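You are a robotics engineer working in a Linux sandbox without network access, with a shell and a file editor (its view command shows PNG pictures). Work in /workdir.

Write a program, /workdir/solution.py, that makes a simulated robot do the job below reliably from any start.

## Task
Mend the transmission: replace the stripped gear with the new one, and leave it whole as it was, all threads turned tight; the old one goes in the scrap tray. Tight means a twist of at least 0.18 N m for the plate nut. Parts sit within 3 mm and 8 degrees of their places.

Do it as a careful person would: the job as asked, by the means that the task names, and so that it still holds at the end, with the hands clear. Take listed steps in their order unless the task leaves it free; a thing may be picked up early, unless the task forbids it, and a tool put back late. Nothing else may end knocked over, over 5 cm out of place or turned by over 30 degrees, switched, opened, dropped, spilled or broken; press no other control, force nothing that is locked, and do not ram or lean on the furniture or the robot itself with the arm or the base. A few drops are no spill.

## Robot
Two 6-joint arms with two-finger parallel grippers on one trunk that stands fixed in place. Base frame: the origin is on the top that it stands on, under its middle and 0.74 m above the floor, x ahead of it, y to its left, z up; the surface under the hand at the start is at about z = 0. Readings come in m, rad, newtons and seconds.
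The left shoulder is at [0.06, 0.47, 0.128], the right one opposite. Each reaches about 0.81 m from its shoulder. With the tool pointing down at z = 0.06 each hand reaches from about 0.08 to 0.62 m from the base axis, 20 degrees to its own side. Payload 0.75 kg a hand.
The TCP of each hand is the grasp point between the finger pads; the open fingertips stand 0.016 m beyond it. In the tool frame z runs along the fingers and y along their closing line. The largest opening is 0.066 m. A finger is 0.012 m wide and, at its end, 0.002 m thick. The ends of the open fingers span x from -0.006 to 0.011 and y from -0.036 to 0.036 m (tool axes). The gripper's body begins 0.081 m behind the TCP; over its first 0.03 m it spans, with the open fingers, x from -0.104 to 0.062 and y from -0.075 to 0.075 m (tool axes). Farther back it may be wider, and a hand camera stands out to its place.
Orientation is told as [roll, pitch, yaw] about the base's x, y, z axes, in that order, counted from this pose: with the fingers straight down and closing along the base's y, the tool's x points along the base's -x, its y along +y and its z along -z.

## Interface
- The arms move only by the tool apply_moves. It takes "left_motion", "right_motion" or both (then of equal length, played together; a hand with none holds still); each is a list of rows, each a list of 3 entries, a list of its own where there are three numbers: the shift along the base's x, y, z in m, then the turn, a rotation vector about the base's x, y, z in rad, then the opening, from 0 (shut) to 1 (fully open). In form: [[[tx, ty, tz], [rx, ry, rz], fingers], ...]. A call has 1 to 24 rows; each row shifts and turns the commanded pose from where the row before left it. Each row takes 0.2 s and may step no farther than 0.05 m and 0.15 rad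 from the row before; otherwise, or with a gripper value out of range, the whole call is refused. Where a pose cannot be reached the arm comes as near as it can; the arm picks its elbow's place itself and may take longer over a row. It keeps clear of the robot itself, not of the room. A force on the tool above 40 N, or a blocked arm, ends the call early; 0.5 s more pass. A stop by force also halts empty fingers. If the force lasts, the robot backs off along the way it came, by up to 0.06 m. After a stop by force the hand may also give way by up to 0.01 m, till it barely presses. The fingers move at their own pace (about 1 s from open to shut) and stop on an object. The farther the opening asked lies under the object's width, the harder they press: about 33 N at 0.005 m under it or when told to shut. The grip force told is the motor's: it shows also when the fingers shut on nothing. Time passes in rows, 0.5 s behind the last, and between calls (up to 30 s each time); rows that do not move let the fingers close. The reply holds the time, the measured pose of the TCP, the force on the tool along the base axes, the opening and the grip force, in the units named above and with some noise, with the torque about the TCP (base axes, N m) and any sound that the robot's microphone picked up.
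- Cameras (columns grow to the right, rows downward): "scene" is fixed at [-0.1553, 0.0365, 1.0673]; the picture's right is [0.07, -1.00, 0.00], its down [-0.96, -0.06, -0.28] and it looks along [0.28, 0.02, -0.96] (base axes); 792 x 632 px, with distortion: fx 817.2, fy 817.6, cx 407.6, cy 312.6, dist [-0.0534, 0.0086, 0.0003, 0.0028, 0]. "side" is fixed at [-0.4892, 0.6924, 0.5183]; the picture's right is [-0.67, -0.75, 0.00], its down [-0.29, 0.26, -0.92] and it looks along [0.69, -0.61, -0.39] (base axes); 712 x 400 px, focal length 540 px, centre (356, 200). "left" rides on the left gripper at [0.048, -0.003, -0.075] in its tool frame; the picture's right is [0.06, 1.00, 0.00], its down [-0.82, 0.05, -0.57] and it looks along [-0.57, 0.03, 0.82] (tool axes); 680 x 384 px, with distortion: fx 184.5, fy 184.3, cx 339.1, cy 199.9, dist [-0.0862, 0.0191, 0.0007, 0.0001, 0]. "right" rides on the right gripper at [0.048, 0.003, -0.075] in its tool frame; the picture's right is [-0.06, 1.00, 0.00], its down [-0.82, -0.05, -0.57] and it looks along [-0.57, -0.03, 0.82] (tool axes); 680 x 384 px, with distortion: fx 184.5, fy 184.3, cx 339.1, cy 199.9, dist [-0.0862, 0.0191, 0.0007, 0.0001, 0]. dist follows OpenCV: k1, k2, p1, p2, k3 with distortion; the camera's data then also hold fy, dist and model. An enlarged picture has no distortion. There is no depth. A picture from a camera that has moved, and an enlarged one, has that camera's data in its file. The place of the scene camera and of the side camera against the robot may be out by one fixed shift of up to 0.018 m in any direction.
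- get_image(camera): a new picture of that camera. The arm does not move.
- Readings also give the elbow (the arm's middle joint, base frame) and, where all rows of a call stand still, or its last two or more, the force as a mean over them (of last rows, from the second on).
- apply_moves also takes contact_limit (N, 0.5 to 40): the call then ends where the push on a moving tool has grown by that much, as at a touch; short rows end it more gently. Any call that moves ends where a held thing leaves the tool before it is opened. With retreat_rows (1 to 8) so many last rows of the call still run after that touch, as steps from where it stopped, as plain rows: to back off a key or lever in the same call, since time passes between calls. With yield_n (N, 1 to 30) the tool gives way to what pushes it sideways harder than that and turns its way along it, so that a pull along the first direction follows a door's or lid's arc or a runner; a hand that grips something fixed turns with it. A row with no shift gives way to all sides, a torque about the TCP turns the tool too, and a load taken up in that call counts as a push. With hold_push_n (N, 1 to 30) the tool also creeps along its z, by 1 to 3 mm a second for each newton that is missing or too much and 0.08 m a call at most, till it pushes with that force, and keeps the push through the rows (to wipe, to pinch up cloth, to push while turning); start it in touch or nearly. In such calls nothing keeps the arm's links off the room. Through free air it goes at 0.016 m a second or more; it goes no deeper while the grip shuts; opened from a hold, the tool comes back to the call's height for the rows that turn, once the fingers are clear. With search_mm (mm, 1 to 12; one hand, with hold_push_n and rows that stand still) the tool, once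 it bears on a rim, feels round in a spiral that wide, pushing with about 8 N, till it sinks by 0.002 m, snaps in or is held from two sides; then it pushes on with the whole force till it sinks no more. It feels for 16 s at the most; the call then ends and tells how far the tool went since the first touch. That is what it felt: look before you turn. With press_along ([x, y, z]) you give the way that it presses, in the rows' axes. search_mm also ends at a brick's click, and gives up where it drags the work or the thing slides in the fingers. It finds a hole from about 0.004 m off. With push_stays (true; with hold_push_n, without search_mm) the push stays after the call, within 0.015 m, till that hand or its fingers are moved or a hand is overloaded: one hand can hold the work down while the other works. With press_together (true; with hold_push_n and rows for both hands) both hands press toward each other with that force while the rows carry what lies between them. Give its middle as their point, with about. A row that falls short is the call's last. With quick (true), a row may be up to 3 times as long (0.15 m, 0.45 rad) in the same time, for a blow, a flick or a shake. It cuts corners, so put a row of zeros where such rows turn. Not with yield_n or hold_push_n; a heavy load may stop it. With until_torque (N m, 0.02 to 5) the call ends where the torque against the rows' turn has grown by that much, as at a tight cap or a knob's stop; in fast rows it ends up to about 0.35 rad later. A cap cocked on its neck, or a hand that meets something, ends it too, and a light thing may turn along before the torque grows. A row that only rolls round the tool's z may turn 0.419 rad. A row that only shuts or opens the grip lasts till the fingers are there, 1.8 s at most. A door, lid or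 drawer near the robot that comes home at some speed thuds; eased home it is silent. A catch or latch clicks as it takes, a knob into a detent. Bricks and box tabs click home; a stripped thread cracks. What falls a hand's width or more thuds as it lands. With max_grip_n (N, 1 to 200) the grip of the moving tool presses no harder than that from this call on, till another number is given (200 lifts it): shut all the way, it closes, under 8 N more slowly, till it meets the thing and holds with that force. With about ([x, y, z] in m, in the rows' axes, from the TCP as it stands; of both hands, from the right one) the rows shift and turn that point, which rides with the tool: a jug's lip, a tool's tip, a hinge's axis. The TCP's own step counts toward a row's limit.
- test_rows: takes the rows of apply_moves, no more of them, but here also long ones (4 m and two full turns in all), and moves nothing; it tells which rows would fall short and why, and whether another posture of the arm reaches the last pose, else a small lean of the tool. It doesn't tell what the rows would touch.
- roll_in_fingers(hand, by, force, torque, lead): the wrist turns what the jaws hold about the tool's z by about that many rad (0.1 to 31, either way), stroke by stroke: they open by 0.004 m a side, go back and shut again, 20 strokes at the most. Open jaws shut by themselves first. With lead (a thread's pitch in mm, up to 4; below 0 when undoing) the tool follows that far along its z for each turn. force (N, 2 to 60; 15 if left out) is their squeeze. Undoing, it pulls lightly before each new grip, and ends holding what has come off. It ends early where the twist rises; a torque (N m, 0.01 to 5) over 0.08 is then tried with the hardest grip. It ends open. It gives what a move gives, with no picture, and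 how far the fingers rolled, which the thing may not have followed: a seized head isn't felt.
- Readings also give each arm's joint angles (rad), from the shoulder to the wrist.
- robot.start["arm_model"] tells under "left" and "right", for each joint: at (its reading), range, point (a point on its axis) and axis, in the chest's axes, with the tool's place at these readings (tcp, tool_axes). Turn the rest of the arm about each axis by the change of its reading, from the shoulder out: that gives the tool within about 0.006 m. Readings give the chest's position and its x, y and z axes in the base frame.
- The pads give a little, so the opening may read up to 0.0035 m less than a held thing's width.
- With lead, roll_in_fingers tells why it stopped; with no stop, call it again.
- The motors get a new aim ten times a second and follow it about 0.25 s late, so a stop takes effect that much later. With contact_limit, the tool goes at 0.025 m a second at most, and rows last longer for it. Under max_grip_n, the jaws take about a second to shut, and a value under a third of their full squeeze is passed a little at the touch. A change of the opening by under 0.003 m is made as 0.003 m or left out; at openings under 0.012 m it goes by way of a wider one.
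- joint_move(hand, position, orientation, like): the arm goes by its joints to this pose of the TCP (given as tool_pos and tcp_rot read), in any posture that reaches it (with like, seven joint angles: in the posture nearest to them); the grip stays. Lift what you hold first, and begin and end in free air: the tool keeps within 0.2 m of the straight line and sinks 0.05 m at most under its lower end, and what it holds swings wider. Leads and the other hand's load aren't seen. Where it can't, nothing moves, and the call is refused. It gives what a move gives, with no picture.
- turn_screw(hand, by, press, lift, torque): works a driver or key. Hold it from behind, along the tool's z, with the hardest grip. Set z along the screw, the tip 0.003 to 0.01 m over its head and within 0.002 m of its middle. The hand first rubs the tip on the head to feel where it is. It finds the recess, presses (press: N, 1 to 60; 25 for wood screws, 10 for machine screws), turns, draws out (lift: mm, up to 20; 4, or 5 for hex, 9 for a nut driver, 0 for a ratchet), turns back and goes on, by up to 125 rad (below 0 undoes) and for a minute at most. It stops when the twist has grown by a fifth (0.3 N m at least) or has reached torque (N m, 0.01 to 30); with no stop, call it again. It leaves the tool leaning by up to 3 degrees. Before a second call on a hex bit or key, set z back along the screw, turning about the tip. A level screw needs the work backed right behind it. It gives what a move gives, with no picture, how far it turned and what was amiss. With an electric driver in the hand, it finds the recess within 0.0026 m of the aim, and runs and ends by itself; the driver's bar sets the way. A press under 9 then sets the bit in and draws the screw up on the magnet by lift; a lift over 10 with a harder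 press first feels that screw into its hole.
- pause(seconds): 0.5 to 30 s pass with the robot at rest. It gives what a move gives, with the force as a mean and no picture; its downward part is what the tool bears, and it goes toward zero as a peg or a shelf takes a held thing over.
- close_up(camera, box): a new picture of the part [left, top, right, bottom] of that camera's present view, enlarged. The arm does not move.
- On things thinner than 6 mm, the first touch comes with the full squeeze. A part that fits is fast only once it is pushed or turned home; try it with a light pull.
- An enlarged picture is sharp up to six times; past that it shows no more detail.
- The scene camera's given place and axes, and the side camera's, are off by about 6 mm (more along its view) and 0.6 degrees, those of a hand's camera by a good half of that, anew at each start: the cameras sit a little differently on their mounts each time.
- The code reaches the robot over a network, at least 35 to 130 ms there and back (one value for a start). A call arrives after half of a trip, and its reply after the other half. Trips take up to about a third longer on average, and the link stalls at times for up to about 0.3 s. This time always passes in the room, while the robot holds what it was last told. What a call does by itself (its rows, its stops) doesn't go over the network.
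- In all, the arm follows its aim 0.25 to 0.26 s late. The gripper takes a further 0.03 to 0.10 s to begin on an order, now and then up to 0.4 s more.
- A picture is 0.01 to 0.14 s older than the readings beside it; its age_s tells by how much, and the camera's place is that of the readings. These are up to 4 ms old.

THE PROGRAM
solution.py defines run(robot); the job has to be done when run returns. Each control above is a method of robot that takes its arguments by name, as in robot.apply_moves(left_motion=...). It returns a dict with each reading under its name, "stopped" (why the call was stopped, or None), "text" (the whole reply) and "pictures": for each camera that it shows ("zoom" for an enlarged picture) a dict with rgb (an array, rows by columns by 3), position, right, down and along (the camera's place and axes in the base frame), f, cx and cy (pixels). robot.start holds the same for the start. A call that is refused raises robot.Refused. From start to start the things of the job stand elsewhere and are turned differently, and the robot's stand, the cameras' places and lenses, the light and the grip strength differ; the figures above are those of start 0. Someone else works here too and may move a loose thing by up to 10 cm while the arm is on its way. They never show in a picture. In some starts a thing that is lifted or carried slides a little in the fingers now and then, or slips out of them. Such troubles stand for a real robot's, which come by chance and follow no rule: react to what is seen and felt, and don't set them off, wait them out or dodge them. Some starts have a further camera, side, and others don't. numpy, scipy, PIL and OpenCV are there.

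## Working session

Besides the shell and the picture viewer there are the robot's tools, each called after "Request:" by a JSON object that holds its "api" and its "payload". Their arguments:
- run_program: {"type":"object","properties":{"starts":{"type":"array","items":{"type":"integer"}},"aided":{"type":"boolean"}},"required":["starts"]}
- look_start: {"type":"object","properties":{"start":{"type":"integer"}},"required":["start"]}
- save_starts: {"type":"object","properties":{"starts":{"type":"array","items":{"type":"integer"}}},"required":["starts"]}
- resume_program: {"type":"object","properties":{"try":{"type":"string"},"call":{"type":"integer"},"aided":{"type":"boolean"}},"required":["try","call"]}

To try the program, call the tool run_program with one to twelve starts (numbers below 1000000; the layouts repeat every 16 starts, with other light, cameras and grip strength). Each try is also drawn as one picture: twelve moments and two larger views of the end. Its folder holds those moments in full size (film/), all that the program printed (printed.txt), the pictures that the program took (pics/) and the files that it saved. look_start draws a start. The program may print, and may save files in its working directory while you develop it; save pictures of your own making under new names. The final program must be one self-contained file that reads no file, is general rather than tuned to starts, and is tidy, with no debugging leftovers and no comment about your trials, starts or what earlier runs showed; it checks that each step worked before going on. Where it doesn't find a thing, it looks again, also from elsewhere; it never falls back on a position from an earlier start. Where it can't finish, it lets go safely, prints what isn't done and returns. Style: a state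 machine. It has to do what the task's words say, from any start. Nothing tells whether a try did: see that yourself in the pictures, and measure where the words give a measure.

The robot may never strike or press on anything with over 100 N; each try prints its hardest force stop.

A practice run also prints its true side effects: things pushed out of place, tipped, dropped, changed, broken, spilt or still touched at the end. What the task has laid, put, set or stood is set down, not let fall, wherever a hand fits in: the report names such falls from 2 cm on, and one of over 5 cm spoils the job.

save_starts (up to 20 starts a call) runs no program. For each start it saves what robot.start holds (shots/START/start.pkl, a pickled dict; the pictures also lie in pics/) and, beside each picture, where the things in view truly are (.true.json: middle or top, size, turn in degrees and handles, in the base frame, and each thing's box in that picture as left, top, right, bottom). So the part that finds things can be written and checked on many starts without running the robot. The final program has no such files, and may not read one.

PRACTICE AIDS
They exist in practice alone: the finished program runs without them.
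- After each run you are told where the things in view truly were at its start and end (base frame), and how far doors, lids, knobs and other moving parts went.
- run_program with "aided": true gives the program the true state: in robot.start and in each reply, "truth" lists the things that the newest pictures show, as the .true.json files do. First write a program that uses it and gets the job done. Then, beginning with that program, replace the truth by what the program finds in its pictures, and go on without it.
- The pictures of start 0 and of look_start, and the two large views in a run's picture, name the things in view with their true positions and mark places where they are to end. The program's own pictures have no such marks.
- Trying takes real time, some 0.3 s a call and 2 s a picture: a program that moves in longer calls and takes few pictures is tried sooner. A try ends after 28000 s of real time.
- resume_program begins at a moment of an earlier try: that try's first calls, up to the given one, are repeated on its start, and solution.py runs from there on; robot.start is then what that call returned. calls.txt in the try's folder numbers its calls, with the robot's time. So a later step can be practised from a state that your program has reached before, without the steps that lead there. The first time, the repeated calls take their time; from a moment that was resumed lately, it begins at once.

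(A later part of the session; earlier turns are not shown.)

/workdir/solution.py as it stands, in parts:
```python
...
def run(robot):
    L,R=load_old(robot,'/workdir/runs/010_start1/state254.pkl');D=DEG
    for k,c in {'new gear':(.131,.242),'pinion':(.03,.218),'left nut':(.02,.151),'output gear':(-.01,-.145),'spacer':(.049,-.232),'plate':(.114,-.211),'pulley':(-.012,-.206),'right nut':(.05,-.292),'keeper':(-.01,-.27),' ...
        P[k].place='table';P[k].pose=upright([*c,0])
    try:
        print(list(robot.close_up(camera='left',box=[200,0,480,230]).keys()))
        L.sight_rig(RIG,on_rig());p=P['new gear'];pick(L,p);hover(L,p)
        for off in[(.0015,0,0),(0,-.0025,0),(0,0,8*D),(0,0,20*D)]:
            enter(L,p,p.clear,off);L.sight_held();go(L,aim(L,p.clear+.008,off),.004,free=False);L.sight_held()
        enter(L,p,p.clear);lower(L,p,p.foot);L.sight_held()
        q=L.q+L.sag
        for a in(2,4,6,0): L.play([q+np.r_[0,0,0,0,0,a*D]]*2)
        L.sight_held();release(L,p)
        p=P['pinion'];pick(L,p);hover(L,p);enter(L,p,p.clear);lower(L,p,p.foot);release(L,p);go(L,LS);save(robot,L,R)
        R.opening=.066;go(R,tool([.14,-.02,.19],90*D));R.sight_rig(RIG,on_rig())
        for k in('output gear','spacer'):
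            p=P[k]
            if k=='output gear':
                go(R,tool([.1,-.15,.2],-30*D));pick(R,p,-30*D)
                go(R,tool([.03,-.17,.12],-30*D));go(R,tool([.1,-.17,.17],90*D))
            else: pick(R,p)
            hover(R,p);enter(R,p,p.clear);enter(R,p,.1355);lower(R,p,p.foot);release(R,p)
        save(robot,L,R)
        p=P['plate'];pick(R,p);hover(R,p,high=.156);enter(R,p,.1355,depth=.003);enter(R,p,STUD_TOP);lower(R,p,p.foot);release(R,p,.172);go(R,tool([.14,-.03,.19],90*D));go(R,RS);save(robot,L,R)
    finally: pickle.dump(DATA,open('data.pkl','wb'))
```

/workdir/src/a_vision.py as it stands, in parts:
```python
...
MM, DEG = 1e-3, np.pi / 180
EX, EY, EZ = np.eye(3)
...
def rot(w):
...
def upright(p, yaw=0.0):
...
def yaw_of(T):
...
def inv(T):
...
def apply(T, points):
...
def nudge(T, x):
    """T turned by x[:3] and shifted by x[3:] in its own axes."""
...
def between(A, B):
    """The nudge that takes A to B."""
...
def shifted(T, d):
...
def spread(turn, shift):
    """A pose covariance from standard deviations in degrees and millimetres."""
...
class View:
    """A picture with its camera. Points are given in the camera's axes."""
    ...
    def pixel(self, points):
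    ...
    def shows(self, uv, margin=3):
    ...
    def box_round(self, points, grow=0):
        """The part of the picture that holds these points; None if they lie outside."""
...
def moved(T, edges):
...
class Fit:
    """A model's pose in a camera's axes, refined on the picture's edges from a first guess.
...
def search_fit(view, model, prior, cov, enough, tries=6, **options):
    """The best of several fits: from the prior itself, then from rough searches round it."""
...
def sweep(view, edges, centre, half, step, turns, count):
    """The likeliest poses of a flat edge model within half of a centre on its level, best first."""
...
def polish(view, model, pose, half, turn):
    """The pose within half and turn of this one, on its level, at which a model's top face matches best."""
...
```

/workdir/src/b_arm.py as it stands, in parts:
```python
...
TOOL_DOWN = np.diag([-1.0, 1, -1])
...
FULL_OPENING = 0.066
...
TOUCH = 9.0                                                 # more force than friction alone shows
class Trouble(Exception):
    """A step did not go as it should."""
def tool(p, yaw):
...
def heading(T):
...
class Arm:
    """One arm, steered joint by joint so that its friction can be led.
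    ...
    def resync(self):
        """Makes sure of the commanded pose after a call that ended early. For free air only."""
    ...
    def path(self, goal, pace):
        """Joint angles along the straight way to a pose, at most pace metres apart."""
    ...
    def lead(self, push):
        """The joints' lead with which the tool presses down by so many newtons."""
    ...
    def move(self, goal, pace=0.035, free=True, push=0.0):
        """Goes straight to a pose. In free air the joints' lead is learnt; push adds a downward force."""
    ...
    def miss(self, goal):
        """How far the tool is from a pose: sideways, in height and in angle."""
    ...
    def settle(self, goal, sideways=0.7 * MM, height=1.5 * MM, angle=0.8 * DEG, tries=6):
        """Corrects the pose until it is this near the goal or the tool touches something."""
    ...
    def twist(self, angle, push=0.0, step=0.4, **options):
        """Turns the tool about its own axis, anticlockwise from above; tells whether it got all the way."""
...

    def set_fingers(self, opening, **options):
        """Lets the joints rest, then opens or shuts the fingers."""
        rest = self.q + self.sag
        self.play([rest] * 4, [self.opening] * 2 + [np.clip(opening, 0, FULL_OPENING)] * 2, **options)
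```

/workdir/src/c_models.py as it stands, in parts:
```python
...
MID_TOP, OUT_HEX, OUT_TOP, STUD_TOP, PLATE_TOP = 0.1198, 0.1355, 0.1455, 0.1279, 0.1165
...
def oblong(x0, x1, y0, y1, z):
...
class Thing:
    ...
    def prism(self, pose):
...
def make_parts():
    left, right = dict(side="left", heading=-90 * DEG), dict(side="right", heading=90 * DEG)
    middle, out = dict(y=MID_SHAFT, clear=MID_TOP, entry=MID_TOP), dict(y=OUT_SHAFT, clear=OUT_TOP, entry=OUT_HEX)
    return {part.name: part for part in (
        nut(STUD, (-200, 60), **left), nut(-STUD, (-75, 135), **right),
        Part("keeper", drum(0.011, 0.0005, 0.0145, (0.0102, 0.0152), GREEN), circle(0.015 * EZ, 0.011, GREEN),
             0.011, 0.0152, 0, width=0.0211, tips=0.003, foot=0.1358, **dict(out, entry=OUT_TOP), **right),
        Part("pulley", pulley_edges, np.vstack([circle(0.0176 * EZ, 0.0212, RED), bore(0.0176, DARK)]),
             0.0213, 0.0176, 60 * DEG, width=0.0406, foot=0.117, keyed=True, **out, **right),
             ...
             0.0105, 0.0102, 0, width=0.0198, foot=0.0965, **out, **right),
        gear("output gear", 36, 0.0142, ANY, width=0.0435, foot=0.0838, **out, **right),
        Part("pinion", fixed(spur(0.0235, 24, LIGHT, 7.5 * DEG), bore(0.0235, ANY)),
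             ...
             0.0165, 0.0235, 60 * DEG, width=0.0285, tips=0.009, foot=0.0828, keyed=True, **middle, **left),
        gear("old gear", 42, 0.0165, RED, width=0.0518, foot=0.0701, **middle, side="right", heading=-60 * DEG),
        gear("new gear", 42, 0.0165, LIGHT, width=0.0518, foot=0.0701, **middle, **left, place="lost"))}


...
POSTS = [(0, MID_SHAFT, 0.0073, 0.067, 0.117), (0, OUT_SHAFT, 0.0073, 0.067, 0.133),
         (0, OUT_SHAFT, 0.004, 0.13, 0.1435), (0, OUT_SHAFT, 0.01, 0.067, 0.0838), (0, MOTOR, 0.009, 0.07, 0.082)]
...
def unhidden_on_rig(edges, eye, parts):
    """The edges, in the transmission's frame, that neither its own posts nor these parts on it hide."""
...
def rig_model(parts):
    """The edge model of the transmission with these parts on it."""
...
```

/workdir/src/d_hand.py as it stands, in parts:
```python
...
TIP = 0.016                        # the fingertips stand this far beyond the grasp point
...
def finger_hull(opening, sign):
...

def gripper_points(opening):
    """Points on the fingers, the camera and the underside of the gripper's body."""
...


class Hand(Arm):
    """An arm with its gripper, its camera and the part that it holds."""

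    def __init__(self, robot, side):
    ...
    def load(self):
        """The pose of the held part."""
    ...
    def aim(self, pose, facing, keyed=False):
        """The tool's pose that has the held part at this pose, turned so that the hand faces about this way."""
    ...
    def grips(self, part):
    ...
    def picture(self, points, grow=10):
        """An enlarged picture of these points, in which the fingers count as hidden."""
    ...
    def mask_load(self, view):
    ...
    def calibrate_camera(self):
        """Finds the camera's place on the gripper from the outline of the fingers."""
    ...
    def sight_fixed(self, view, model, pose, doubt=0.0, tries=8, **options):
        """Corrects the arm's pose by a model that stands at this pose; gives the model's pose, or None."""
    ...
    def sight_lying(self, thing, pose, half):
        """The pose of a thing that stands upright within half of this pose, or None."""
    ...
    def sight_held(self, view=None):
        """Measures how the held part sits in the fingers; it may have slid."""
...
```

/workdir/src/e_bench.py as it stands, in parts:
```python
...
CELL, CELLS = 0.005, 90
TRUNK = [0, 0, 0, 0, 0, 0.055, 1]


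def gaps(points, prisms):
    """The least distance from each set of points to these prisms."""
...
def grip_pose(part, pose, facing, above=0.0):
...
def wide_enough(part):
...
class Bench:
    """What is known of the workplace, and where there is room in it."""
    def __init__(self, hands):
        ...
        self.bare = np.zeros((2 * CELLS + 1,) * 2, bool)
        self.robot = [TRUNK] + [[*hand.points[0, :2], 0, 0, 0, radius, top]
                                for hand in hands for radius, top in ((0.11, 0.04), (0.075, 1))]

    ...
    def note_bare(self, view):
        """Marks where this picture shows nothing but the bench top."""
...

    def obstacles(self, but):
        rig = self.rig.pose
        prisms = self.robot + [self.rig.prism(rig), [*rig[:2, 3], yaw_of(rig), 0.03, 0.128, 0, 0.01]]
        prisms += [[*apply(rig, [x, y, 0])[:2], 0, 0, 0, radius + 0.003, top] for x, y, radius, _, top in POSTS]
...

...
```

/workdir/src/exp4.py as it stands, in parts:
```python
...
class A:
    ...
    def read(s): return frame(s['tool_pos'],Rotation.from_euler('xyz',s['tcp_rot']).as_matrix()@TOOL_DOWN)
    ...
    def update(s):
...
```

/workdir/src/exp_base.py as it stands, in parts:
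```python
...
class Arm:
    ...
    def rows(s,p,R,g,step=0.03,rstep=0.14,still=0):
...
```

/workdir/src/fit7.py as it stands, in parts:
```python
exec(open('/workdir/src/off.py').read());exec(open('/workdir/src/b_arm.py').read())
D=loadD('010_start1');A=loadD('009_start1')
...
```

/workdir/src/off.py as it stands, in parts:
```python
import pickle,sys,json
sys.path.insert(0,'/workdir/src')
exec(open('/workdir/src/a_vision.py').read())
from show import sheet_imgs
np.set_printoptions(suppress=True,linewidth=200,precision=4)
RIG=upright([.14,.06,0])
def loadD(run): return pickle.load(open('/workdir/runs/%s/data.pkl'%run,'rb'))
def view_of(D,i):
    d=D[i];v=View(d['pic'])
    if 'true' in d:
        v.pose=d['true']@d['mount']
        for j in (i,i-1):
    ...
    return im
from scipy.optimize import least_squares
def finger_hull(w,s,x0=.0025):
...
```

View /tmp/s.png

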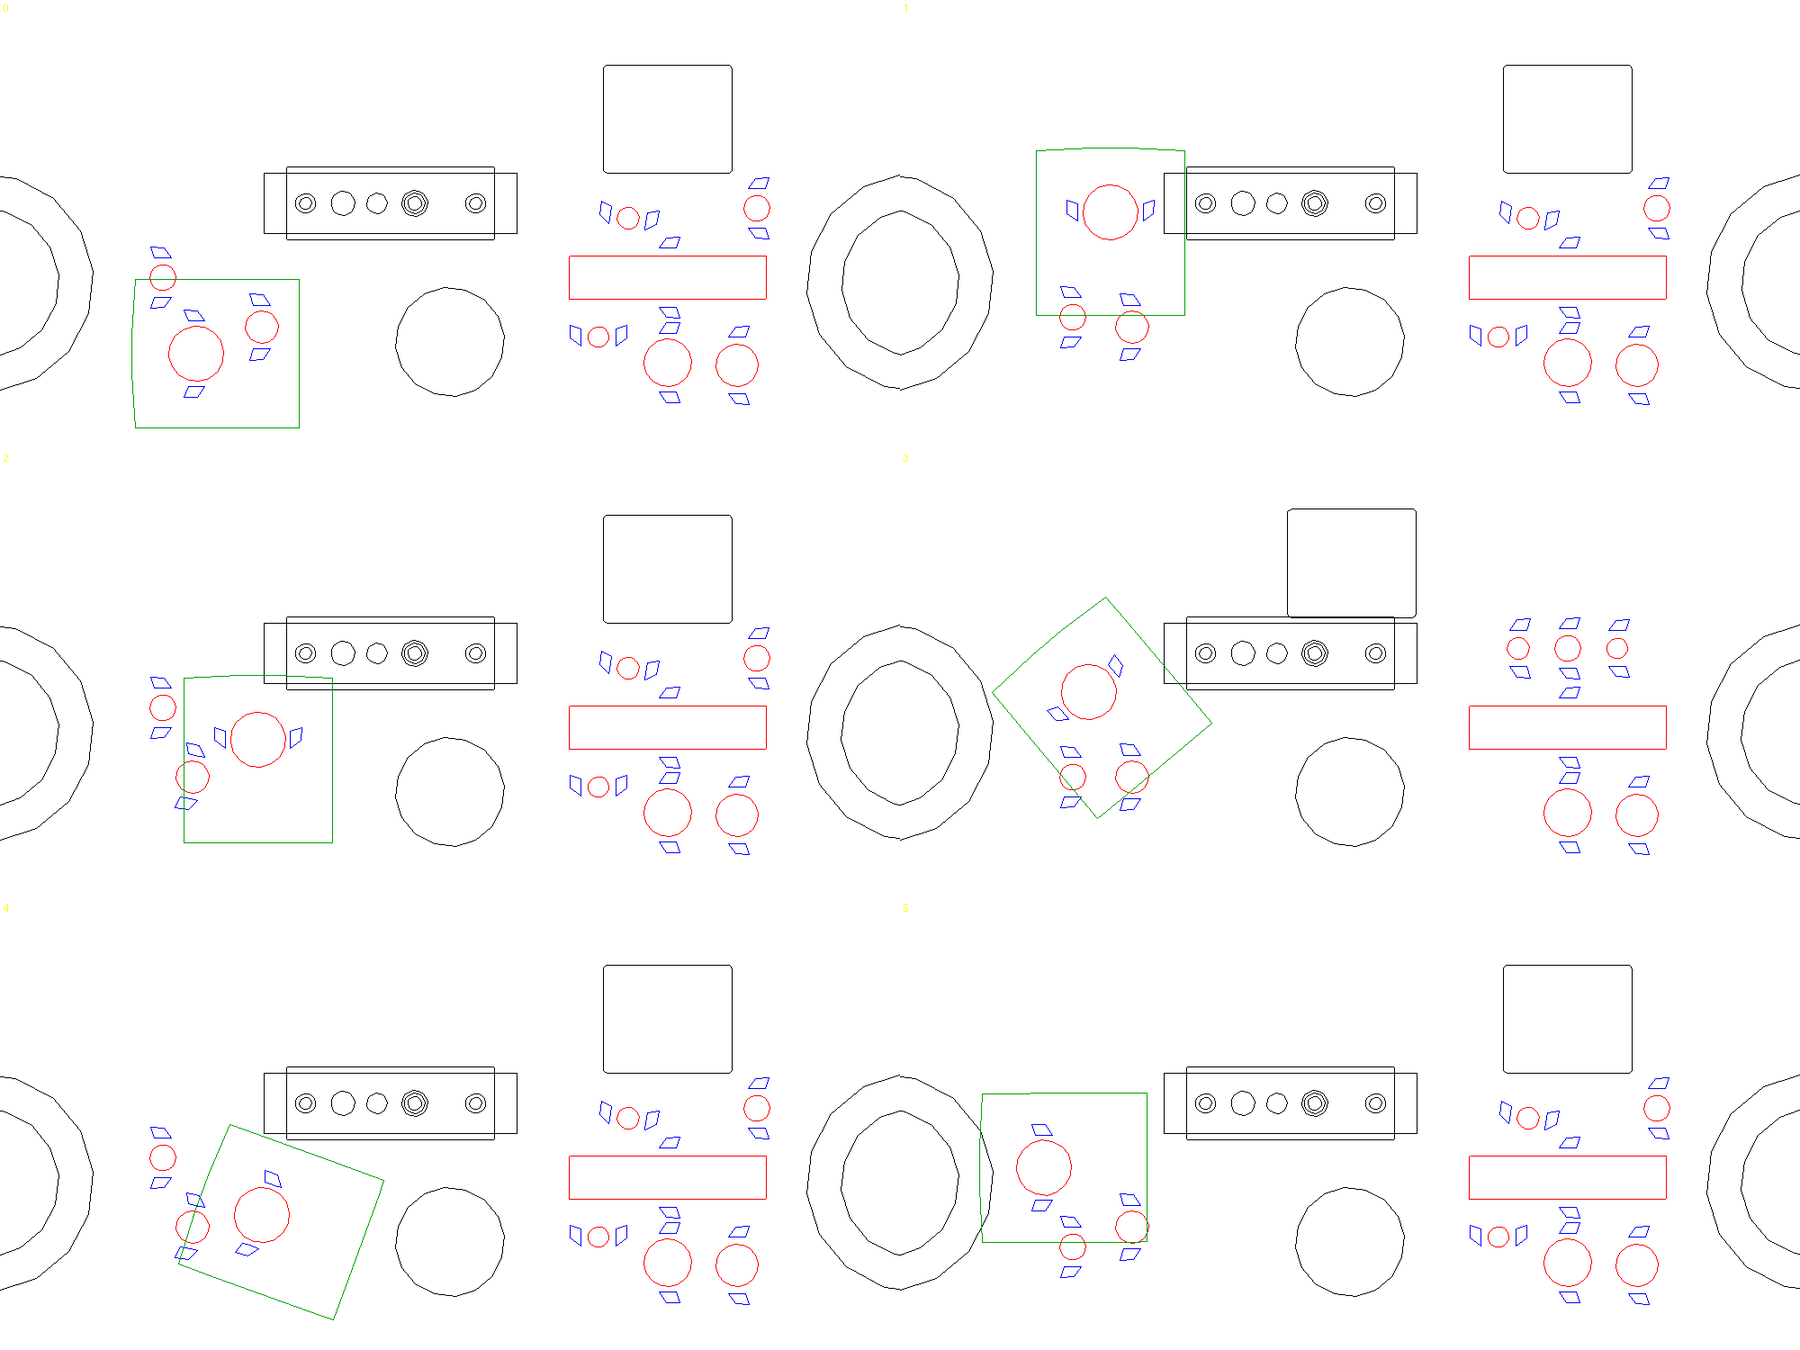

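```bash
cd /workdir; python3 - <<'E'
s=open('src/e_bench.py').read()
s=s[:s.index('    def obstacles(self, but):')]+'''    def obstacles(self, part):
        """All that is in the way of a hand that takes or lays this part."""
        rig, tray = self.rig.pose, self.tray.pose
        prisms = self.robot + [self.rig.prism(rig), [*rig[:2, 3], yaw_of(rig), 0.03, 0.128, 0, 0.01]]
        prisms += [[*apply(rig, [x, y, 0])[:2], 0, 0, 0, radius + 0.003, top] for x, y, radius, _, top in POSTS]
        prisms += [other.prism(self.seat(other)) for other in self.fitted]
        prisms += [other.prism(other.pose) for other in self.parts.values()
                   if other.place == "table" and other is not part]
        if part.name != "old gear":
            return prisms + [self.tray.prism(tray)]
        a, b = np.add(self.tray.half, 0.002)
        return prisms + [[*apply(tray, [x, y, 0])[:2], yaw_of(tray), a - abs(x), b - abs(y), 0.003, self.tray.height]
                         for x, y in ((a, 0), (-a, 0), (0, b), (0, -b))]

    def risk(self, points, prisms):
        """Grows as these points come near obstacles, leave the bare top or go beyond the transmission."""
        u, v = np.moveaxis((points[..., :2] / CELL).round().astype(int).clip(-CELLS, CELLS) + CELLS, -1, 0)
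        beyond = (points[..., 0].max(-1) - self.rig.pose[0, 3] - 0.08).clip(0)
        return (60 * (0.025 - gaps(points, prisms)).clip(0)) ** 2 + 0.3 * (~self.bare[v, u]).mean(-1) + 4 * beyond

    def roomiest(self, hand, part, places, turns, prisms, cost=0.0):
        """Of these places and turns of the hand, the pose and heading with most room for the open gripper."""
        choices = []
        for turn in turns:
            shape = apply(grip_pose(part, np.eye(4), hand.facing + turn), gripper_points(wide_enough(part)))
            risks = cost + self.risk(places[:, None] + shape, prisms) + 0.2 * abs(turn)
            choices += [(risk, hand.facing + turn, *place) for risk, place in zip(risks, places)]
        for _, facing, *place in sorted(choices)[:300]:
            if hand.reaches(grip_pose(part, upright(place), facing)):
                return upright(place), facing
        raise Trouble(f"the {hand.side} arm reaches no place for the {part.name}")

    def grip_heading(self, hand, part):
        """The heading at which the hand has most room to take a lying part."""
        if part.name == "plate":
            return yaw_of(part.pose) + part.heading
        return self.roomiest(hand, part, part.pose[None, :3, 3], ANY_WAY, self.obstacles(part))[1]

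    def spot_in_tray(self, hand, part):
        places = apply(self.tray.pose, [[x, y, TRAY_FLOOR] for x in (-0.008, 0, 0.008) for y in (-0.008, 0, 0.008)])
        prisms = self.obstacles(part)
        return self.roomiest(hand, part, places, ANY_WAY, prisms, self.risk(places[:, None] + part.hull(), prisms))

    def spot_on_table(self, hand, part):
        """A place on this hand's side where the part can be laid and taken up again."""
        waiting = [other for other in self.parts.values() if other.spot and other is not part]
        prisms = self.obstacles(part) + [other.prism(other.spot[0]) for other in waiting]
        x, y = np.meshgrid(np.arange(max(part.radius, 0.02) - 0.045, 0.17, 0.01), np.arange(0.12, 0.35, 0.01))
        places = np.c_[x.ravel(), hand.outward * y.ravel(), 0 * x.ravel()]
        cost = self.risk(places[:, None] + part.hull(), prisms)
        cost += np.linalg.norm(places - [0.06, hand.outward * 0.22, 0], axis=1)
        for other in waiting:
            fingers = apply(grip_pose(other, *other.spot), finger_points(wide_enough(other)))
            cost += (60 * (0.02 - gaps(fingers - places[:, None], [part.prism(np.eye(4))])).clip(0)) ** 2
        turns = [0] if part.name == "plate" else np.radians([0, 45, -45, -hand.outward * 90])
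        return self.roomiest(hand, part, places, turns, prisms, cost)
'''
s=s.replace('''TRUNK = [0, 0, 0, 0, 0, 0.055, 1]
''','''TRUNK = [0, 0, 0, 0, 0, 0.055, 1]
TRAY_FLOOR = 0.004
ANY_WAY = np.arange(-120, 121, 10) * DEG
''')
open('src/e_bench.py','w').write(s)
s=open('src/d_hand.py').read()
a,b=s.index('def gripper_points'),s.index('class Hand')
s=s[:a]+'''def finger_points(opening):
    return np.vstack([hull[[0, 1, 2, 2]] + t * (hull[[4, 4, 3, 5]] - hull[[1, 1, 2, 2]])
                      for hull in (finger_hull(opening, -1), finger_hull(opening, 1)) for t in np.linspace(0, 1, 9)])


def gripper_points(opening):
    """Points on the fingers, the camera and the underside of the gripper's body."""
    body = [[x, y, -0.079] for x in np.linspace(-0.104, 0.062, 13) for y in np.linspace(-0.075, 0.075, 11)]
    return np.vstack([finger_points(opening), body, oblong(0.035, 0.065, -0.02, 0.02, -0.06)])


'''+s[b:]
open('src/d_hand.py','w').write(s)
E
cat > src/f_job.py <<'E'


# --------------------------------------------------------------------------- the job

DISMANTLING = ("left nut", "right nut", "keeper", "pulley", "plate", "spacer", "output gear", "pinion", "old gear")
ASSEMBLY = ("new gear", "pinion", "output gear", "spacer", "plate", "left nut", "right nut", "pulley", "keeper")
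CARRY = 0.19             # the height of the grasp point at which fingers and load clear the transmission
PITCH, THREAD = 0.001, 0.0064
TIGHT = 0.3              # N m as read: the twist that is asked for, the wrist's friction and a margin
PATIENCE = 14            # troubles before the job is given up
DITHER = [(0, 0, 0), (0, 0, 0), (1, 0, 0), (-1, 0, 0), (0, 1, 0), (0, -1, 0), (0, 0, 4), (0, 0, -4)]


class Job:
    """The state machine. Each state is a method that returns the next one."""

    def __init__(self, robot):
        self.robot = robot
        self.hands = {side: Hand(robot, side) for side in ("left", "right")}
        self.bench = Bench(self.hands.values())
        self.hand, self.part, self.troubles = self.hands["left"], None, 0

    def run(self, state):
        while state:
            try:
                state = state()
            except (Trouble, self.robot.Refused) as trouble:
                print(f"{state.__name__}: {trouble}")
                self.troubles += 1
                state = self.recover if self.troubles <= PATIENCE else self.give_up if state != self.give_up else None

    # ----- getting about

    def aloft(self, xy, facing):
        """The pose at carrying height, leaning outward where the arm would be stretched."""
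        away = np.r_[xy[:2] - self.hand.points[0, :2], 0]
        for lean in np.arange(0, 11, 2) * DEG:
            pose = tool([*xy[:2], CARRY], facing)
            pose[:3, :3] = rot(lean * np.cross(away, EZ) / np.linalg.norm(away)) @ pose[:3, :3]
            if self.hand.reaches(pose):
                break
        return pose

    def rise(self):
        pose = self.hand.pose
        if pose[2, 3] < CARRY - 0.012:
            self.hand.move(self.aloft(pose[:3, 3], heading(pose)), 0.02)

    def travel(self, goal):
        """Goes to the carrying height over a pose, by a way that keeps off the trunk."""
        hand, there = self.hand, goal[:3, 3]
        self.rise()
        hub = np.array([0.14, hand.outward * 0.22])
        if np.hypot(*(there - hand.pose[:3, 3])[:2]) > 0.06 and np.hypot(*(hand.pose[:2, 3] - hub)) > 0.03:
            hand.move(self.aloft(hub, hand.facing))
        hand.move(goal if there[2] > CARRY else self.aloft(there, heading(goal)))

    def stand_by(self):
        self.travel(tool([0.12, self.hand.outward * 0.3, 0.24], self.hand.facing))

    def use(self, side):
        if self.hand.side != side:
            self.stand_by()
            self.hand = self.hands[side]

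    # ----- looking

    def look(self):
        """Corrects the arm's pose, and the grasp, by a picture of the transmission."""
        hand, bench = self.hand, self.bench
        corners = np.vstack([oblong(-0.04, 0.04, -0.105, 0.105, 0.066), oblong(-0.022, 0.022, -0.1, 0.1, 0.13)])
        view = hand.picture(apply(bench.rig.pose, corners), 12)
        view.held = bool(hand.part) and hand.sight_held(view)
        view.rig = hand.sight_fixed(hand.mask_load(view), rig_model(bench.fitted), bench.rig.pose) is not None
        return view

    def foot_on_rig(self, part):
        """How high the part's foot is on its shaft or stud; None if it is not there."""
        hand, bench = self.hand, self.bench
        others = [other for other in bench.fitted if other is not part]
        view = hand.picture(apply(bench.seat(part), part.hull(0.012)))
        best = None
        for foot in np.arange(part.foot, part.clear + 0.001, 0.004):
            def outside(eye):
                edges = part.edges(eye)
                on_rig = inv(bench.rig.pose) @ seat
                edges = moved(on_rig, edges[np.hypot(*edges[:, :2].T) > 0.009])
                return moved(inv(on_rig), unhidden_on_rig(edges, apply(on_rig, eye), others))
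            seat = bench.seat(part, foot)
            seat = upright(seat[:3, 3], yaw_of(polish(view, outside, seat, 0.002, 15 * DEG * bool(part.swing))))
            fit = Fit(view, outside, inv(view.pose) @ seat, spread([0.7, 0.7, 3], [0.4, 0.4, 2.5]),
                      reaches=(9, 6, 4, 3, 2, 2))
            if fit.share > 0.6 and fit.count > 15 and (best is None or fit.merit > best.merit):
                best = fit
                if fit.share > 0.75:
                    break
        return best and (view.pose @ best.pose)[2, 3]

    def search(self, thing):
        """Looks for a thing all over this hand's side of the bench; tells whether it is there."""
        hand, bench = self.hand, self.bench
        known = [part.pose[:3, 3] for part in bench.parts.values() if part.place in ("table", "tray")]
        for x, y in ((0.08, 0.25), (0.15, 0.1), (0.2, 0.25), (0.22, 0.0)):
            centre = np.array([x, hand.outward * y, 0])
            self.travel(tool(centre + 0.23 * EZ, hand.facing))
            view = hand.mask_load(hand.picture(centre + oblong(-0.2, 0.2, -0.13, 0.13, 0)))
            bench.note_bare(view)
            turns = thing.turns(0 if thing.pose is None else yaw_of(thing.pose))
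            guesses = sweep(view, thing.face, centre, 0.17, max(0.001, thing.half[0] / 20), turns, 8)
            guesses = [pose for pose in guesses if all(np.linalg.norm(pose[:3, 3] - p) > 0.015 for p in known)]
            for guess in guesses[:4]:
                if view.shows(view.pixel(guess[:3, 3])):
                    found = hand.sight_lying(thing, guess, 0.008)
                    if found is not None:
                        thing.pose = found
                        return True
        return False

    # ----- states: the survey

    def wake(self):
        for hand in self.hands.values():
            hand.resync()
            hand.move(tool([0.12, hand.outward * 0.3, 0.26], hand.facing))
            hand.calibrated = hand.calibrate_camera()
        return self.find_rig

    def find_rig(self):
        self.use("left")
        hand, rig = self.hand, self.bench.rig
        for x, y in ((0.15, 0.1), (0.2, 0.2), (0.22, 0.0)):
            hand.move(tool([x, y, 0.25], hand.facing))
            view = hand.picture(oblong(x - 0.2, x + 0.2, y - 0.15, y + 0.1, PLATE_TOP))
            for guess in sweep(view, rig.face, np.array([x, y, 0]), 0.13, 0.002, rig.turns(0), 3):
                fit = search_fit(view, rig.edges, inv(view.pose) @ guess, spread([3, 3, 3], [4, 4, 8]), 0.72, 6)
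                found = hand.sight_fixed(view, rig.edges, guess, spread([0, 0, 10], [50, 50, 0]), 0, guess=fit.pose)
                if found is not None:
                    rig.pose = upright([*found[:2, 3], 0], yaw_of(found))
                    return self.calibrate
        raise Trouble("the transmission is not to be seen")

    def calibrate(self):
        """Each arm looks at the transmission from several sides to learn its own errors."""
        rig = self.bench.rig
        for side, hand in self.hands.items():
            self.use(side)
            seen = 0
            for x, y, z, turn in ((0, 0.09, 0.23, 0), (0.025, 0.07, 0.21, 60), (0, 0.08, 0.2, -25), (0, 0.04, 0.19, 0)):
                hand.move(tool(apply(rig.pose, [x, hand.outward * y, z]), hand.facing + hand.outward * turn * DEG))
                hand.calibrated = hand.calibrated or hand.calibrate_camera()
                seen += self.look().rig
            if seen < 3:
                raise Trouble(f"the {side} camera does not make out the transmission")
            if side == "left":
                anchor = inv(upright([*hand.base[:2, 3], 0], yaw_of(hand.base)))
                rig.pose, hand.base = anchor @ rig.pose, anchor @ hand.base
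        return self.take_stock

    def take_stock(self):
        """Finds the tray and the new gear, and a place for each part that has to come off."""
        bench = self.bench
        old, new = bench.parts["old gear"], bench.parts["new gear"]
        for thing, part, sides in ((bench.tray, old, ("right", "left")), (new, new, ("left", "right"))):
            for side in sides:
                self.use(side)
                if self.search(thing):
                    part.side, part.heading = side, (-90 if side == "left" else -60) * DEG
                    break
            else:
                raise Trouble(f"the {thing.name} is not to be seen")
        new.place = "table"
        for part in sorted(bench.fitted, key=lambda part: -part.radius - part.half[1]):
            if part is not old:
                part.spot = bench.spot_on_table(self.hands[part.side], part)
        return self.choose

    # ----- states: what comes next

    @property
    def mending(self):
        return self.bench.parts["old gear"].place == "tray"

    def left_to_do(self):
        parts = self.bench.parts
        off = [parts[name] for name in DISMANTLING if parts[name].place != ("tray" if name == "old gear" else "table")]
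        on = [parts[name] for name in ASSEMBLY if not (parts[name].place == "rig" and parts[name].home)]
        return on if self.mending else off

    def choose(self):
        if not self.left_to_do():
            return self.inspect
        part = self.part = self.left_to_do()[0]
        self.use(part.side)
        return {"lost": self.find, "table": self.pick_up, "rig": self.grip_on_rig}[part.place]

    def deliver(self):
        return self.scrap if self.part.name == "old gear" else self.fit if self.mending else self.park

    def find(self):
        """Looks for a part that is not where it was: on its shaft, then on the bench."""
        part, bench = self.part, self.bench
        self.hand.opening = FULL_OPENING
        self.travel(tool(bench.seat(part)[:3, 3], bench.heading(part)))
        self.look()
        if self.foot_on_rig(part):
            part.place, part.home = "rig", False
        elif self.search(part):
            part.place = "table"
        else:
            raise Trouble(f"the {part.name} is not to be seen")
        return self.choose

    # ----- states: taking a part

    def shut_on(self, part, pose):
        hand = self.hand
        hand.set_fingers(0)
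        if not hand.grips(part):
            part.place = "lost"
            raise Trouble(f"the fingers read {hand['width']:.4f} m on the {part.name}")
        hand.part, hand.grasp, part.place = part, inv(hand.pose) @ pose, "hand"
        hand.grasp[1, 3] = 0

    def grip_on_rig(self):
        hand, part, bench = self.hand, self.part, self.bench
        facing = yaw_of(bench.rig.pose) + (part.swing[self.mending] if part.swing else part.heading)
        hand.opening = wide_enough(part)
        self.travel(tool(bench.seat(part)[:3, 3], facing))
        self.look()
        seat = bench.seat(part)
        if not part.home:
            seat = bench.seat(part, self.foot_on_rig(part))
        hand.move(grip_pose(part, seat, facing, 0.014), 0.01)
        self.look()
        hand.move(grip_pose(part, seat, facing, 0.005), 0.004)
        hand.settle(grip_pose(part, seat, facing))
        self.shut_on(part, seat)
        part.home = False
        if part.swing:
            return self.tighten if self.mending else self.unscrew
        return self.lift_off

    def next_stroke(self, facing, foot):
        """Lets go of the nut, turns the hand back and takes it again."""
        hand, part = self.hand, self.part
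        seat = self.bench.seat(part, foot)
        grip = grip_pose(part, seat, yaw_of(self.bench.rig.pose) + facing)
        self.let_go("rig")
        hand.move(grip)
        hand.settle(grip, 0.001, 0.002, 2 * DEG)
        self.shut_on(part, seat)

    def unscrew(self):
        hand, part = self.hand, self.part
        stroke = part.swing[1] - part.swing[0]
        for _ in range(16):
            foot = hand.load[2, 3] + PITCH * stroke / (2 * np.pi)
            if not hand.twist(stroke, -4):
                raise Trouble(f"the {part.name} does not turn")
            if foot > part.foot + 0.7 * THREAD:
                before = hand.pose
                hand.move(shifted(before, 0.005 * EZ), 0.003, free=False)
                if hand.pose[2, 3] - before[2, 3] > 0.003:
                    return self.lift_off
            self.next_stroke(part.swing[0], min(foot, part.foot + THREAD))
        raise Trouble(f"the {part.name} does not come off")

    def lift_off(self):
        """Draws the part straight up until it is clear of its shaft or stud."""
        hand, part = self.hand, self.part
        start, pull = hand.pose, 0
        top = start[2, 3] + part.clear + 0.007 - hand.load[2, 3]
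        while hand.pose[2, 3] < top - 0.003:
            before = hand.pose[2, 3]
            hand.move(shifted(start, (min(before + 0.011, top + 0.002) - start[2, 3]) * EZ), 0.004, False, -pull)
            pull = pull + 4 if hand.pose[2, 3] < before + 0.002 else 0
            if pull > 20:
                raise Trouble(f"the {part.name} is stuck")
        return self.check_grasp

    def pick_up(self):
        hand, part = self.hand, self.part
        hand.opening = wide_enough(part)
        facing = self.bench.grip_heading(hand, part)
        self.travel(grip_pose(part, part.pose, facing))
        for above, half in ((0.055, 0.025), (0.02, 0.008)):
            hand.move(grip_pose(part, part.pose, facing, above), 0.02)
            was, found = part.pose, hand.sight_lying(part, part.pose, half)
            if found is None:
                part.place = "lost"
                raise Trouble(f"the {part.name} is not where it lay")
            part.pose = found
            if np.linalg.norm((found - was)[:3, 3]) > 0.012:
                return self.pick_up
            if part.name == "plate":
                facing = self.bench.grip_heading(hand, part)
        hand.move(grip_pose(part, part.pose, facing, 0.006), 0.004)
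        hand.settle(grip_pose(part, part.pose, facing), 0.001, 0.0012, tries=4)
        if hand.miss(grip_pose(part, part.pose, facing))[1] > 0.004:
            raise Trouble(f"something is in the way of the hand at the {part.name}")
        self.shut_on(part, part.pose)
        hand.move(shifted(hand.pose, 0.025 * EZ), 0.007, free=False)
        return self.check_grasp

    def check_grasp(self):
        if not self.hand.grips(self.part):
            raise Trouble(f"the {self.part.name} slipped out")
        self.hand.sight_held()
        return self.deliver()

    # ----- states: laying a part down

    def let_go(self, place):
        hand, part = self.hand, self.part
        hand.set_fingers(min(hand["width"] + 0.013, FULL_OPENING))
        hand.part, part.place = None, place

    def set_down(self, pose, facing, place):
        hand, part = self.hand, self.part

        def goal(above):
            return hand.aim(shifted(pose, above * EZ), facing)
        hand.move(goal(0.035), 0.025)
        hand.sight_held()
        hand.move(goal(0.011), 0.008)
        hand.settle(goal(0.007), 0.002, 0.002, 1.5 * DEG, 2)
        for above in (0.001, -0.002, -0.005):
            if hand.pushed < TOUCH:
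                hand.move(goal(above), 0.002, free=False)
        if abs(hand.load[2, 3] - pose[2, 3]) > 0.007:
            self.bench.blocked.append(part.prism(pose))
            raise Trouble(f"the place for the {part.name} is not free")
        part.pose = upright([*hand.load[:2, 3], pose[2, 3]], yaw_of(hand.load))
        self.let_go(place)
        hand.move(shifted(hand.pose, 0.05 * EZ), 0.012)
        found = hand.sight_lying(part, part.pose, 0.012)
        if found is None:
            part.place = "lost"
            raise Trouble(f"the {part.name} does not lie where it was put")
        part.pose = found

    def park(self):
        hand, part = self.hand, self.part
        part.spot = part.spot or self.bench.spot_on_table(hand, part)
        self.travel(hand.aim(*part.spot))
        self.set_down(*part.spot, "table")
        return self.choose

    def scrap(self):
        hand, part, bench = self.hand, self.part, self.bench
        pose, facing = bench.spot_in_tray(hand, part)
        self.travel(hand.aim(pose, facing))
        for above in (0.15, 0.07):
            hand.move(hand.aim(shifted(pose, above * EZ), facing), 0.025)
            was, found = bench.tray.pose, hand.sight_lying(bench.tray, bench.tray.pose, 0.02)
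            if found is not None:
                bench.tray.pose = found
            elif not self.search(bench.tray):
                raise Trouble("the scrap tray is not to be seen")
            if found is None or np.linalg.norm((found - was)[:3, 3]) > 0.015:
                return self.scrap
            pose = found @ inv(was) @ pose
        self.set_down(pose, facing, "tray")
        return self.choose

    # ----- states: putting a part on

    def slide_down(self, goal, bottom):
        """Lowers the held part along its shaft, jiggling it where it catches; tells whether it gets down."""
        hand = self.hand
        for _ in range(14):
            step = max(hand.load[2, 3] - 0.009, bottom - 0.004)
            hand.move(goal(step), 0.003, free=False)
            foot = hand.load[2, 3]
            if foot < bottom + 0.0015 and (hand.pushed > TOUCH or step < bottom - 0.003):
                return True
            if hand.pushed > TOUCH and foot > step + 0.0035:
                hand.jiggle()
                if hand.load[2, 3] > foot - 0.002:
                    return hand.load[2, 3] < bottom + 0.002
        return False

    def fit(self):
        hand, part, bench = self.hand, self.part, self.bench
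        facing = yaw_of(bench.rig.pose) + (part.swing[1] if part.swing else part.heading)
        bottom = part.foot + THREAD * bool(part.swing)
        offset = np.zeros(6)

        def goal(foot):
            return hand.aim(nudge(bench.seat(part, foot), offset), facing, part.keyed)
        self.travel(goal(part.foot))
        self.look()
        hand.move(goal(part.clear + 0.011), 0.01)
        for x, y, turn in DITHER:
            view = self.look()
            tilt = np.arccos(-hand.grasp[2, 2])
            if not view.held or tilt > 7 * DEG or hand.grasp[2, 3] > TIP + part.height - 0.003:
                raise Trouble(f"the {part.name} sits badly in the fingers")
            offset = np.array([0, 0, turn * DEG * 0.007 / max(part.half[1] / 3, 0.007), x * MM, y * MM, 0])
            if part.entry < hand.load[2, 3] - 0.012:
                hand.settle(goal(part.clear + 0.005), 0.0015, 0.003, 1.5 * DEG, 3)
                hand.move(goal(part.entry + 0.007), 0.003)
                self.look()
            hand.settle(goal(part.entry + 0.0035), 0.0005, 0.0015, 0.5 * DEG)
            if self.slide_down(goal, bottom):
                return self.tighten if part.swing else self.press_home
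            hand.move(goal(max(hand.load[2, 3], part.entry) + 0.008), 0.004, free=False)
        raise Trouble(f"the {part.name} does not go on")

    def press_home(self):
        self.let_go("rig")
        return self.check_seat

    def tighten(self):
        raise NotImplementedError

    def check_seat(self):
        hand, part = self.hand, self.part
        hand.move(shifted(hand.pose, (part.height + 0.012) * EZ), 0.01)
        self.look()
        foot = self.foot_on_rig(part)
        if not foot:
            part.place = "lost"
            raise Trouble(f"the {part.name} is not on its seat")
        if foot > part.foot + 0.002:
            raise Trouble(f"the {part.name} stands {1000 * (foot - part.foot):.1f} mm proud")
        part.home = True
        return self.choose

    # ----- states: the end

    def inspect(self):
        self.stand_by()
        print("The transmission is mended and the stripped gear lies in the scrap tray.")

    def recover(self):
        raise NotImplementedError

    def give_up(self):
        pass


def run(robot):
    job = Job(robot)
    job.run(job.wake)
E
python3 - <<'E'
s=open('/workdir/src/e_bench.py').read()
s=s.replace('''        self.robot = [TRUNK] + [[*hand.points[0, :2], 0, 0, 0, radius, top]
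                                for hand''','''        self.blocked = [TRUNK] + [[*hand.points[0, :2], 0, 0, 0, radius, top]
                                  for hand''').replace('prisms = self.robot + [','prisms = self.blocked + [')
open('/workdir/src/e_bench.py','w').write(s)
s=open('/workdir/src/b_arm.py').read()
s=s.replace('''    def set_fingers(self''','''    def jiggle(self, push=12.0):
        """Presses down while the wrist circles and rocks, so that a part finds its way past a chamfer."""
        rest = self.q + self.sag + self.lead(push)
        self.play([rest + min(t / 3, 1) * DEG * np.array([0, 0, 0, 1.2 * np.cos(t), 1.2 * np.sin(t), 3 * np.sin(2 * t)])
                   for t in np.arange(1, 15) * 0.9] + [rest])

    def set_fingers(self''')
open('/workdir/src/b_arm.py','w').write(s)
E
cat > src/dev.py <<'E'


# ---- development hooks
import pickle, time, os, sys, traceback
LOG = open('log.txt', 'w', buffering=1)
DATA, MOVES, FITS, PICS = [], [], [], {}
BASE = [0]
np.set_printoptions(suppress=True, linewidth=200)
def say(*a): print(*a, file=LOG)
def num(robot): return BASE[0] + robot._n
def where():
    f = sys._getframe(2); names = []
    while f and len(names) < 3:
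        if f.f_code.co_name == 'run': break
        if f.f_code.co_name not in ('play', '<module>', 'logged', 'wrapped', 'move', 'state'): names.append(f.f_code.co_name)
        f = f.f_back
    return '<'.join(names)
def eul(T): return (Rotation.from_matrix(T[:3, :3]).as_euler('xyz') / DEG).round(1)
def mm(T): return (T[:3, 3] * 1e3).round(1)
_take = Arm.take_reply
def logged(s, o):
    _take(s, o); T = s.pose
    ex = [l for l in o['text'].split('\n') if not l.startswith(('left_', 'right_', 'chest', 'time', 'left joints allow', 'right joints allow', 'truth', 'stops so far'))]
    lag = (s.command[:3, 3] - s['tool_pos']) * 1e3 if hasattr(s, 'command') else np.zeros(3)
    say(num(s.robot), s.side[0], where(), 't%.0f' % o['time_s'], mm(T), eul(T[:3, :3] @ TOOL_DOWN), *(('load', mm(s.load), eul(s.load)) if getattr(s, 'part', None) else ()),
        'lag', lag.round(1), 'F', s['contact_force'], 'Mz', s['moment'][2], 'w', s['width'], s['finger_force'], ex or '')
Arm.take_reply = logged
_play = Arm.play
def play(s, rows, *a, **k):
    before = s.q; out = _play(s, rows, *a, **k)
    MOVES.append(dict(side=s.side, before=before, rows=np.array(rows[-3:]), q=s.q, sag=s.sag, slack=s.slack, F=s['contact_force'], M=s['moment'], where=where(), held=s.part and s.part.name, ok=out, n=num(s.robot)))
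    return out
Arm.play = play
_fit = Fit.__init__
def fit_init(s, *a, **k): _fit(s, *a, **k); FITS.append(s)
Fit.__init__ = fit_init
_view = View.__init__
def view_init(s, p): _view(s, p); s.pic = p
View.__init__ = view_init
UNIT = np.r_[[DEG] * 3, [MM] * 3]
def spy(cls, name):
    inner = getattr(cls, name)
    def wrapped(me, *a, **k):
        s = me if cls is Hand else me.hand
        FITS.clear(); T = s.pose; before = dict(mount=s.mount, grasp=s.grasp, cov=s.cov.copy(), true=T); t = time.time()
        part = a[0] if a and isinstance(a[0], Thing) else s.part
        out = inner(me, *a, **k)
        if not FITS: return out
        f = max(FITS, key=lambda f: f.merit)
        if name == 'sight_held': extra = 'grasp %s %s change %s' % (mm(s.grasp), eul(TOOL_DOWN @ s.grasp[:3, :3]), (between(before['grasp'], s.grasp) / UNIT).round(1))
        elif name == 'calibrate_camera': extra = str((between(before['mount'], s.mount) / UNIT).round(1))
        elif name == 'foot_on_rig': extra = 'proud %s %s' % (out and round((out - part.foot) * 1e3, 1), eul(f.view.pose @ f.pose))
        else: extra = 'moved %s %s' % (((s.pose - T)[:3, 3] * 1e3).round(1), (between(T, s.pose)[:3] / DEG).round(2))
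        ok = out is not None and out is not False
        if name == 'sight_lying' and ok: extra += ' at %s %s off %s' % (mm(out), eul(out)[2], mm(out - a[1]))
        if name == 'sight_fixed' and sys._getframe(1).f_code.co_name == 'sight_lying': return out
        say(num(s.robot), '   ', name, part.name if part else '', ok, 'share %.2f n %d strain %.1f fits %d %.1fs' % (f.share, f.count, f.strain, len(FITS), time.time() - t), extra)
        pic = dict(f.view.pic); pic['rgb'] = cv2.imencode('.jpg', pic['rgb'], [cv2.IMWRITE_JPEG_QUALITY, 97, cv2.IMWRITE_JPEG_SAMPLING_FACTOR, cv2.IMWRITE_JPEG_SAMPLING_FACTOR_444])[1]
        DATA.append(dict(before, tag=name + ' ' + (part.name if part else ''), side=s.side, n=num(s.robot), pic=pic, covered=np.packbits(f.view.covered), pose=f.pose, edges=f.edges, good=getattr(f, 'good', None), ok=ok, w=s['width'], q=s.q,
                         args=[x for x in a if isinstance(x, (np.ndarray, float))], fitted=[p.name for p in JOB.bench.fitted], rig=JOB.bench.rig.pose, after=s.pose))
        return out
    setattr(cls, name, wrapped)
for name in ('calibrate_camera', 'sight_fixed', 'sight_lying', 'sight_held'): spy(Hand, name)
spy(Job, 'foot_on_rig')
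def snapshot(job, state):
    b = job.bench
    thing = lambda t: {k: v for k, v in t.__dict__.items() if k in ('pose', 'place', 'home', 'spot', 'side', 'heading', 'aside')}
    return dict(state=state, n=num(job.robot), pics=PICS, hands={k: dict({a: v for a, v in h.__dict__.items() if a not in ('robot', 'part', 'lens')}, part=h.part and h.part.name, reply={a: v for a, v in h.reply.items() if a != 'pictures'}) for k, h in job.hands.items()},
                parts={k: thing(p) for k, p in b.parts.items()}, tray=thing(b.tray), rig=thing(b.rig), bench={k: v for k, v in b.__dict__.items() if k not in ('parts', 'tray', 'rig')},
                job=dict({k: v for k, v in job.__dict__.items() if k not in ('robot', 'hands', 'bench') and not callable(v)}, hand=job.hand.side, part=job.part and job.part.name))
def restore(robot, S):
    global JOB
    job = JOB = Job.__new__(Job); job.robot = robot; job.hands = {}; PICS.update(S['pics']); BASE[0] = S['n'] - 1
    for k, d in S['hands'].items():
        h = job.hands[k] = Hand.__new__(Hand); h.__dict__.update(d); h.robot = robot; h.lens = View(PICS[k])
    b = job.bench = Bench(job.hands.values()); b.__dict__.update(S['bench']); b.tray.__dict__.update(S['tray']); b.rig.__dict__.update(S['rig'])
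    for k, d in S['parts'].items(): b.parts[k].__dict__.update(d)
    for h in job.hands.values(): h.part = b.parts.get(h.part)
    job.__dict__.update(S['job']); job.hand = job.hands[job.hand]; job.part = b.parts.get(job.part)
    return job
STATES = []
def watch(name):
    inner = getattr(Job, name)
    def state(job):
        say('=====', num(job.robot), name, job.part.name if job.part else '')
        S = snapshot(job, name); S['pics'] = None; STATES.append(pickle.dumps(S))
        if STOP(job, name): raise SystemExit
        try: return inner(job)
        except (Trouble, job.robot.Refused) as e: say('!!!!!', num(job.robot), name, e); raise
    state.__name__ = name; setattr(Job, name, state)
STOP = lambda job, name: False
def watch_all():
    for name in 'wake find_rig calibrate take_stock choose find grip_on_rig unscrew lift_off pick_up check_grasp park scrap fit press_home tighten check_seat inspect recover give_up'.split():
        if hasattr(Job, name): watch(name)
def load_state(run, n, state=None):
    pics, states = pickle.load(open('/workdir/runs/%s/states.pkl' % run, 'rb'))
    S = [S for S in map(pickle.loads, states) if S['n'] == n and state in (None, S['state'])][0]; S['pics'] = pics
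    return S
def szoom(robot, cam, p, h, tag=''):
    if cam not in PICS: return
    v = View(PICS[cam]); box = v.box_round(np.array(p) + h * np.vstack([np.eye(3), -np.eye(3)]))
    if box: DATA.append(dict(tag=tag, side=cam, pic=robot.close_up(camera=cam, box=box)['pictures']['zoom'], n=num(robot)))
def guarded(body):
    def run(robot):
        watch_all(); t = time.time()
        try: body(robot)
        except SystemExit: pass
        except Exception: say(traceback.format_exc()); print(traceback.format_exc()[-1500:])
        finally:
            pickle.dump(DATA, open('data.pkl', 'wb')); pickle.dump(MOVES, open('moves.pkl', 'wb')); pickle.dump((PICS, STATES), open('states.pkl', 'wb'))
            print('calls', num(robot), 'real %.0f s' % (time.time() - t))
    return run
def fresh(robot):
    global JOB
    PICS.update(robot.start['pictures']); JOB = Job(robot); JOB.run(JOB.wake)
def resumed(run, n, state=None):
    def body(robot):
        S = load_state(run, n, state); job = restore(robot, S); job.run(getattr(job, S['state']))
    return body
run = guarded(fresh)
E
python3 - <<'E'
s=open('/workdir/src/off.py').read()
s=s.replace("def loadD(run): return pickle.load(open('/workdir/runs/%s/data.pkl'%run,'rb'))","""def loadD(run):
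    D=pickle.load(open('/workdir/runs/%s/data.pkl'%run,'rb'))
    for d in D:
        if d['pic']['rgb'].ndim<3: d['pic']['rgb']=cv2.imdecode(d['pic']['rgb'],1)
    return D""")
open('/workdir/src/off.py','w').write(s)
E
cat > src/off2.py <<'E'
import pickle,sys,json,time
sys.path.insert(0,'/workdir/src')
for f in('a_vision','b_arm','c_models','d_hand','e_bench','f_job'): exec(compile(open('/workdir/src/%s.py'%f).read(),f,'exec'))
s=open('/workdir/src/off.py').read();exec(s[s.index('from show'):s.index('from scipy.optimize')])
E
cat > mk.sh <<'E'
#!/bin/bash
# mk.sh [extra...]: dev build; mk.sh final: the plain program
cd /workdir; P="src/a_vision.py src/b_arm.py src/c_models.py src/d_hand.py src/e_bench.py src/f_job.py"
if [ "$1" = final ]; then cat $P > solution.py; else cat $P src/dev.py "$@" > solution.py; fi
python3 -m py_compile solution.py && wc -l solution.py
E
chmod +x mk.sh
cat > src/run12.py <<'E'
def body(robot):
    global JOB
    l,r,st,p=pickle.load(open('/workdir/runs/010_start1/state254.pkl','rb'));PICS.update(p);BASE[0]=515
    job=JOB=Job.__new__(Job);job.robot=robot;job.hands={}
    for d in(l,r):
        a=Hand.__new__(Hand);a.__dict__.update(d);a.robot=robot;a.part=a.grasp=None;a.lens=View(p[a.side]);a.mount=shifted(a.mount,.0009*EX);a.cov=a.cov+np.diag(np.r_[[.2*DEG]*7,[.001]*3]**2)
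        a.outward=1 if a.side=='left' else -1;a.facing=-a.outward*90*DEG;job.hands[a.side]=a
    b=job.bench=Bench(job.hands.values());b.rig.pose=upright([.14,.06,0]);b.tray.pose=upright([.225,-.22,0]);b.bare[:]=True
    for k,c in {'new gear':(.131,.242),'pinion':(.03,.218),'left nut':(.02,.151),'output gear':(-.01,-.145),'spacer':(.049,-.232),'plate':(.114,-.211),'pulley':(-.012,-.206),'right nut':(.05,-.292),'keeper':(-.01,-.27),'old gear':(.225,-.22)}.items():
        b.parts[k].place='table';b.parts[k].pose=upright([*c,0]);b.parts[k].home=False
    b.parts['old gear'].place='tray';job.hand=job.hands['left'];job.part=None;job.troubles=0
    job.hands['right'].resync();job.hand.resync()
    job.run(job.choose)
STOP=lambda job,name:name in('tighten','recover')
run=guarded(body)
E
./mk.sh src/run12.py
```

```text
1606 solution.py
```

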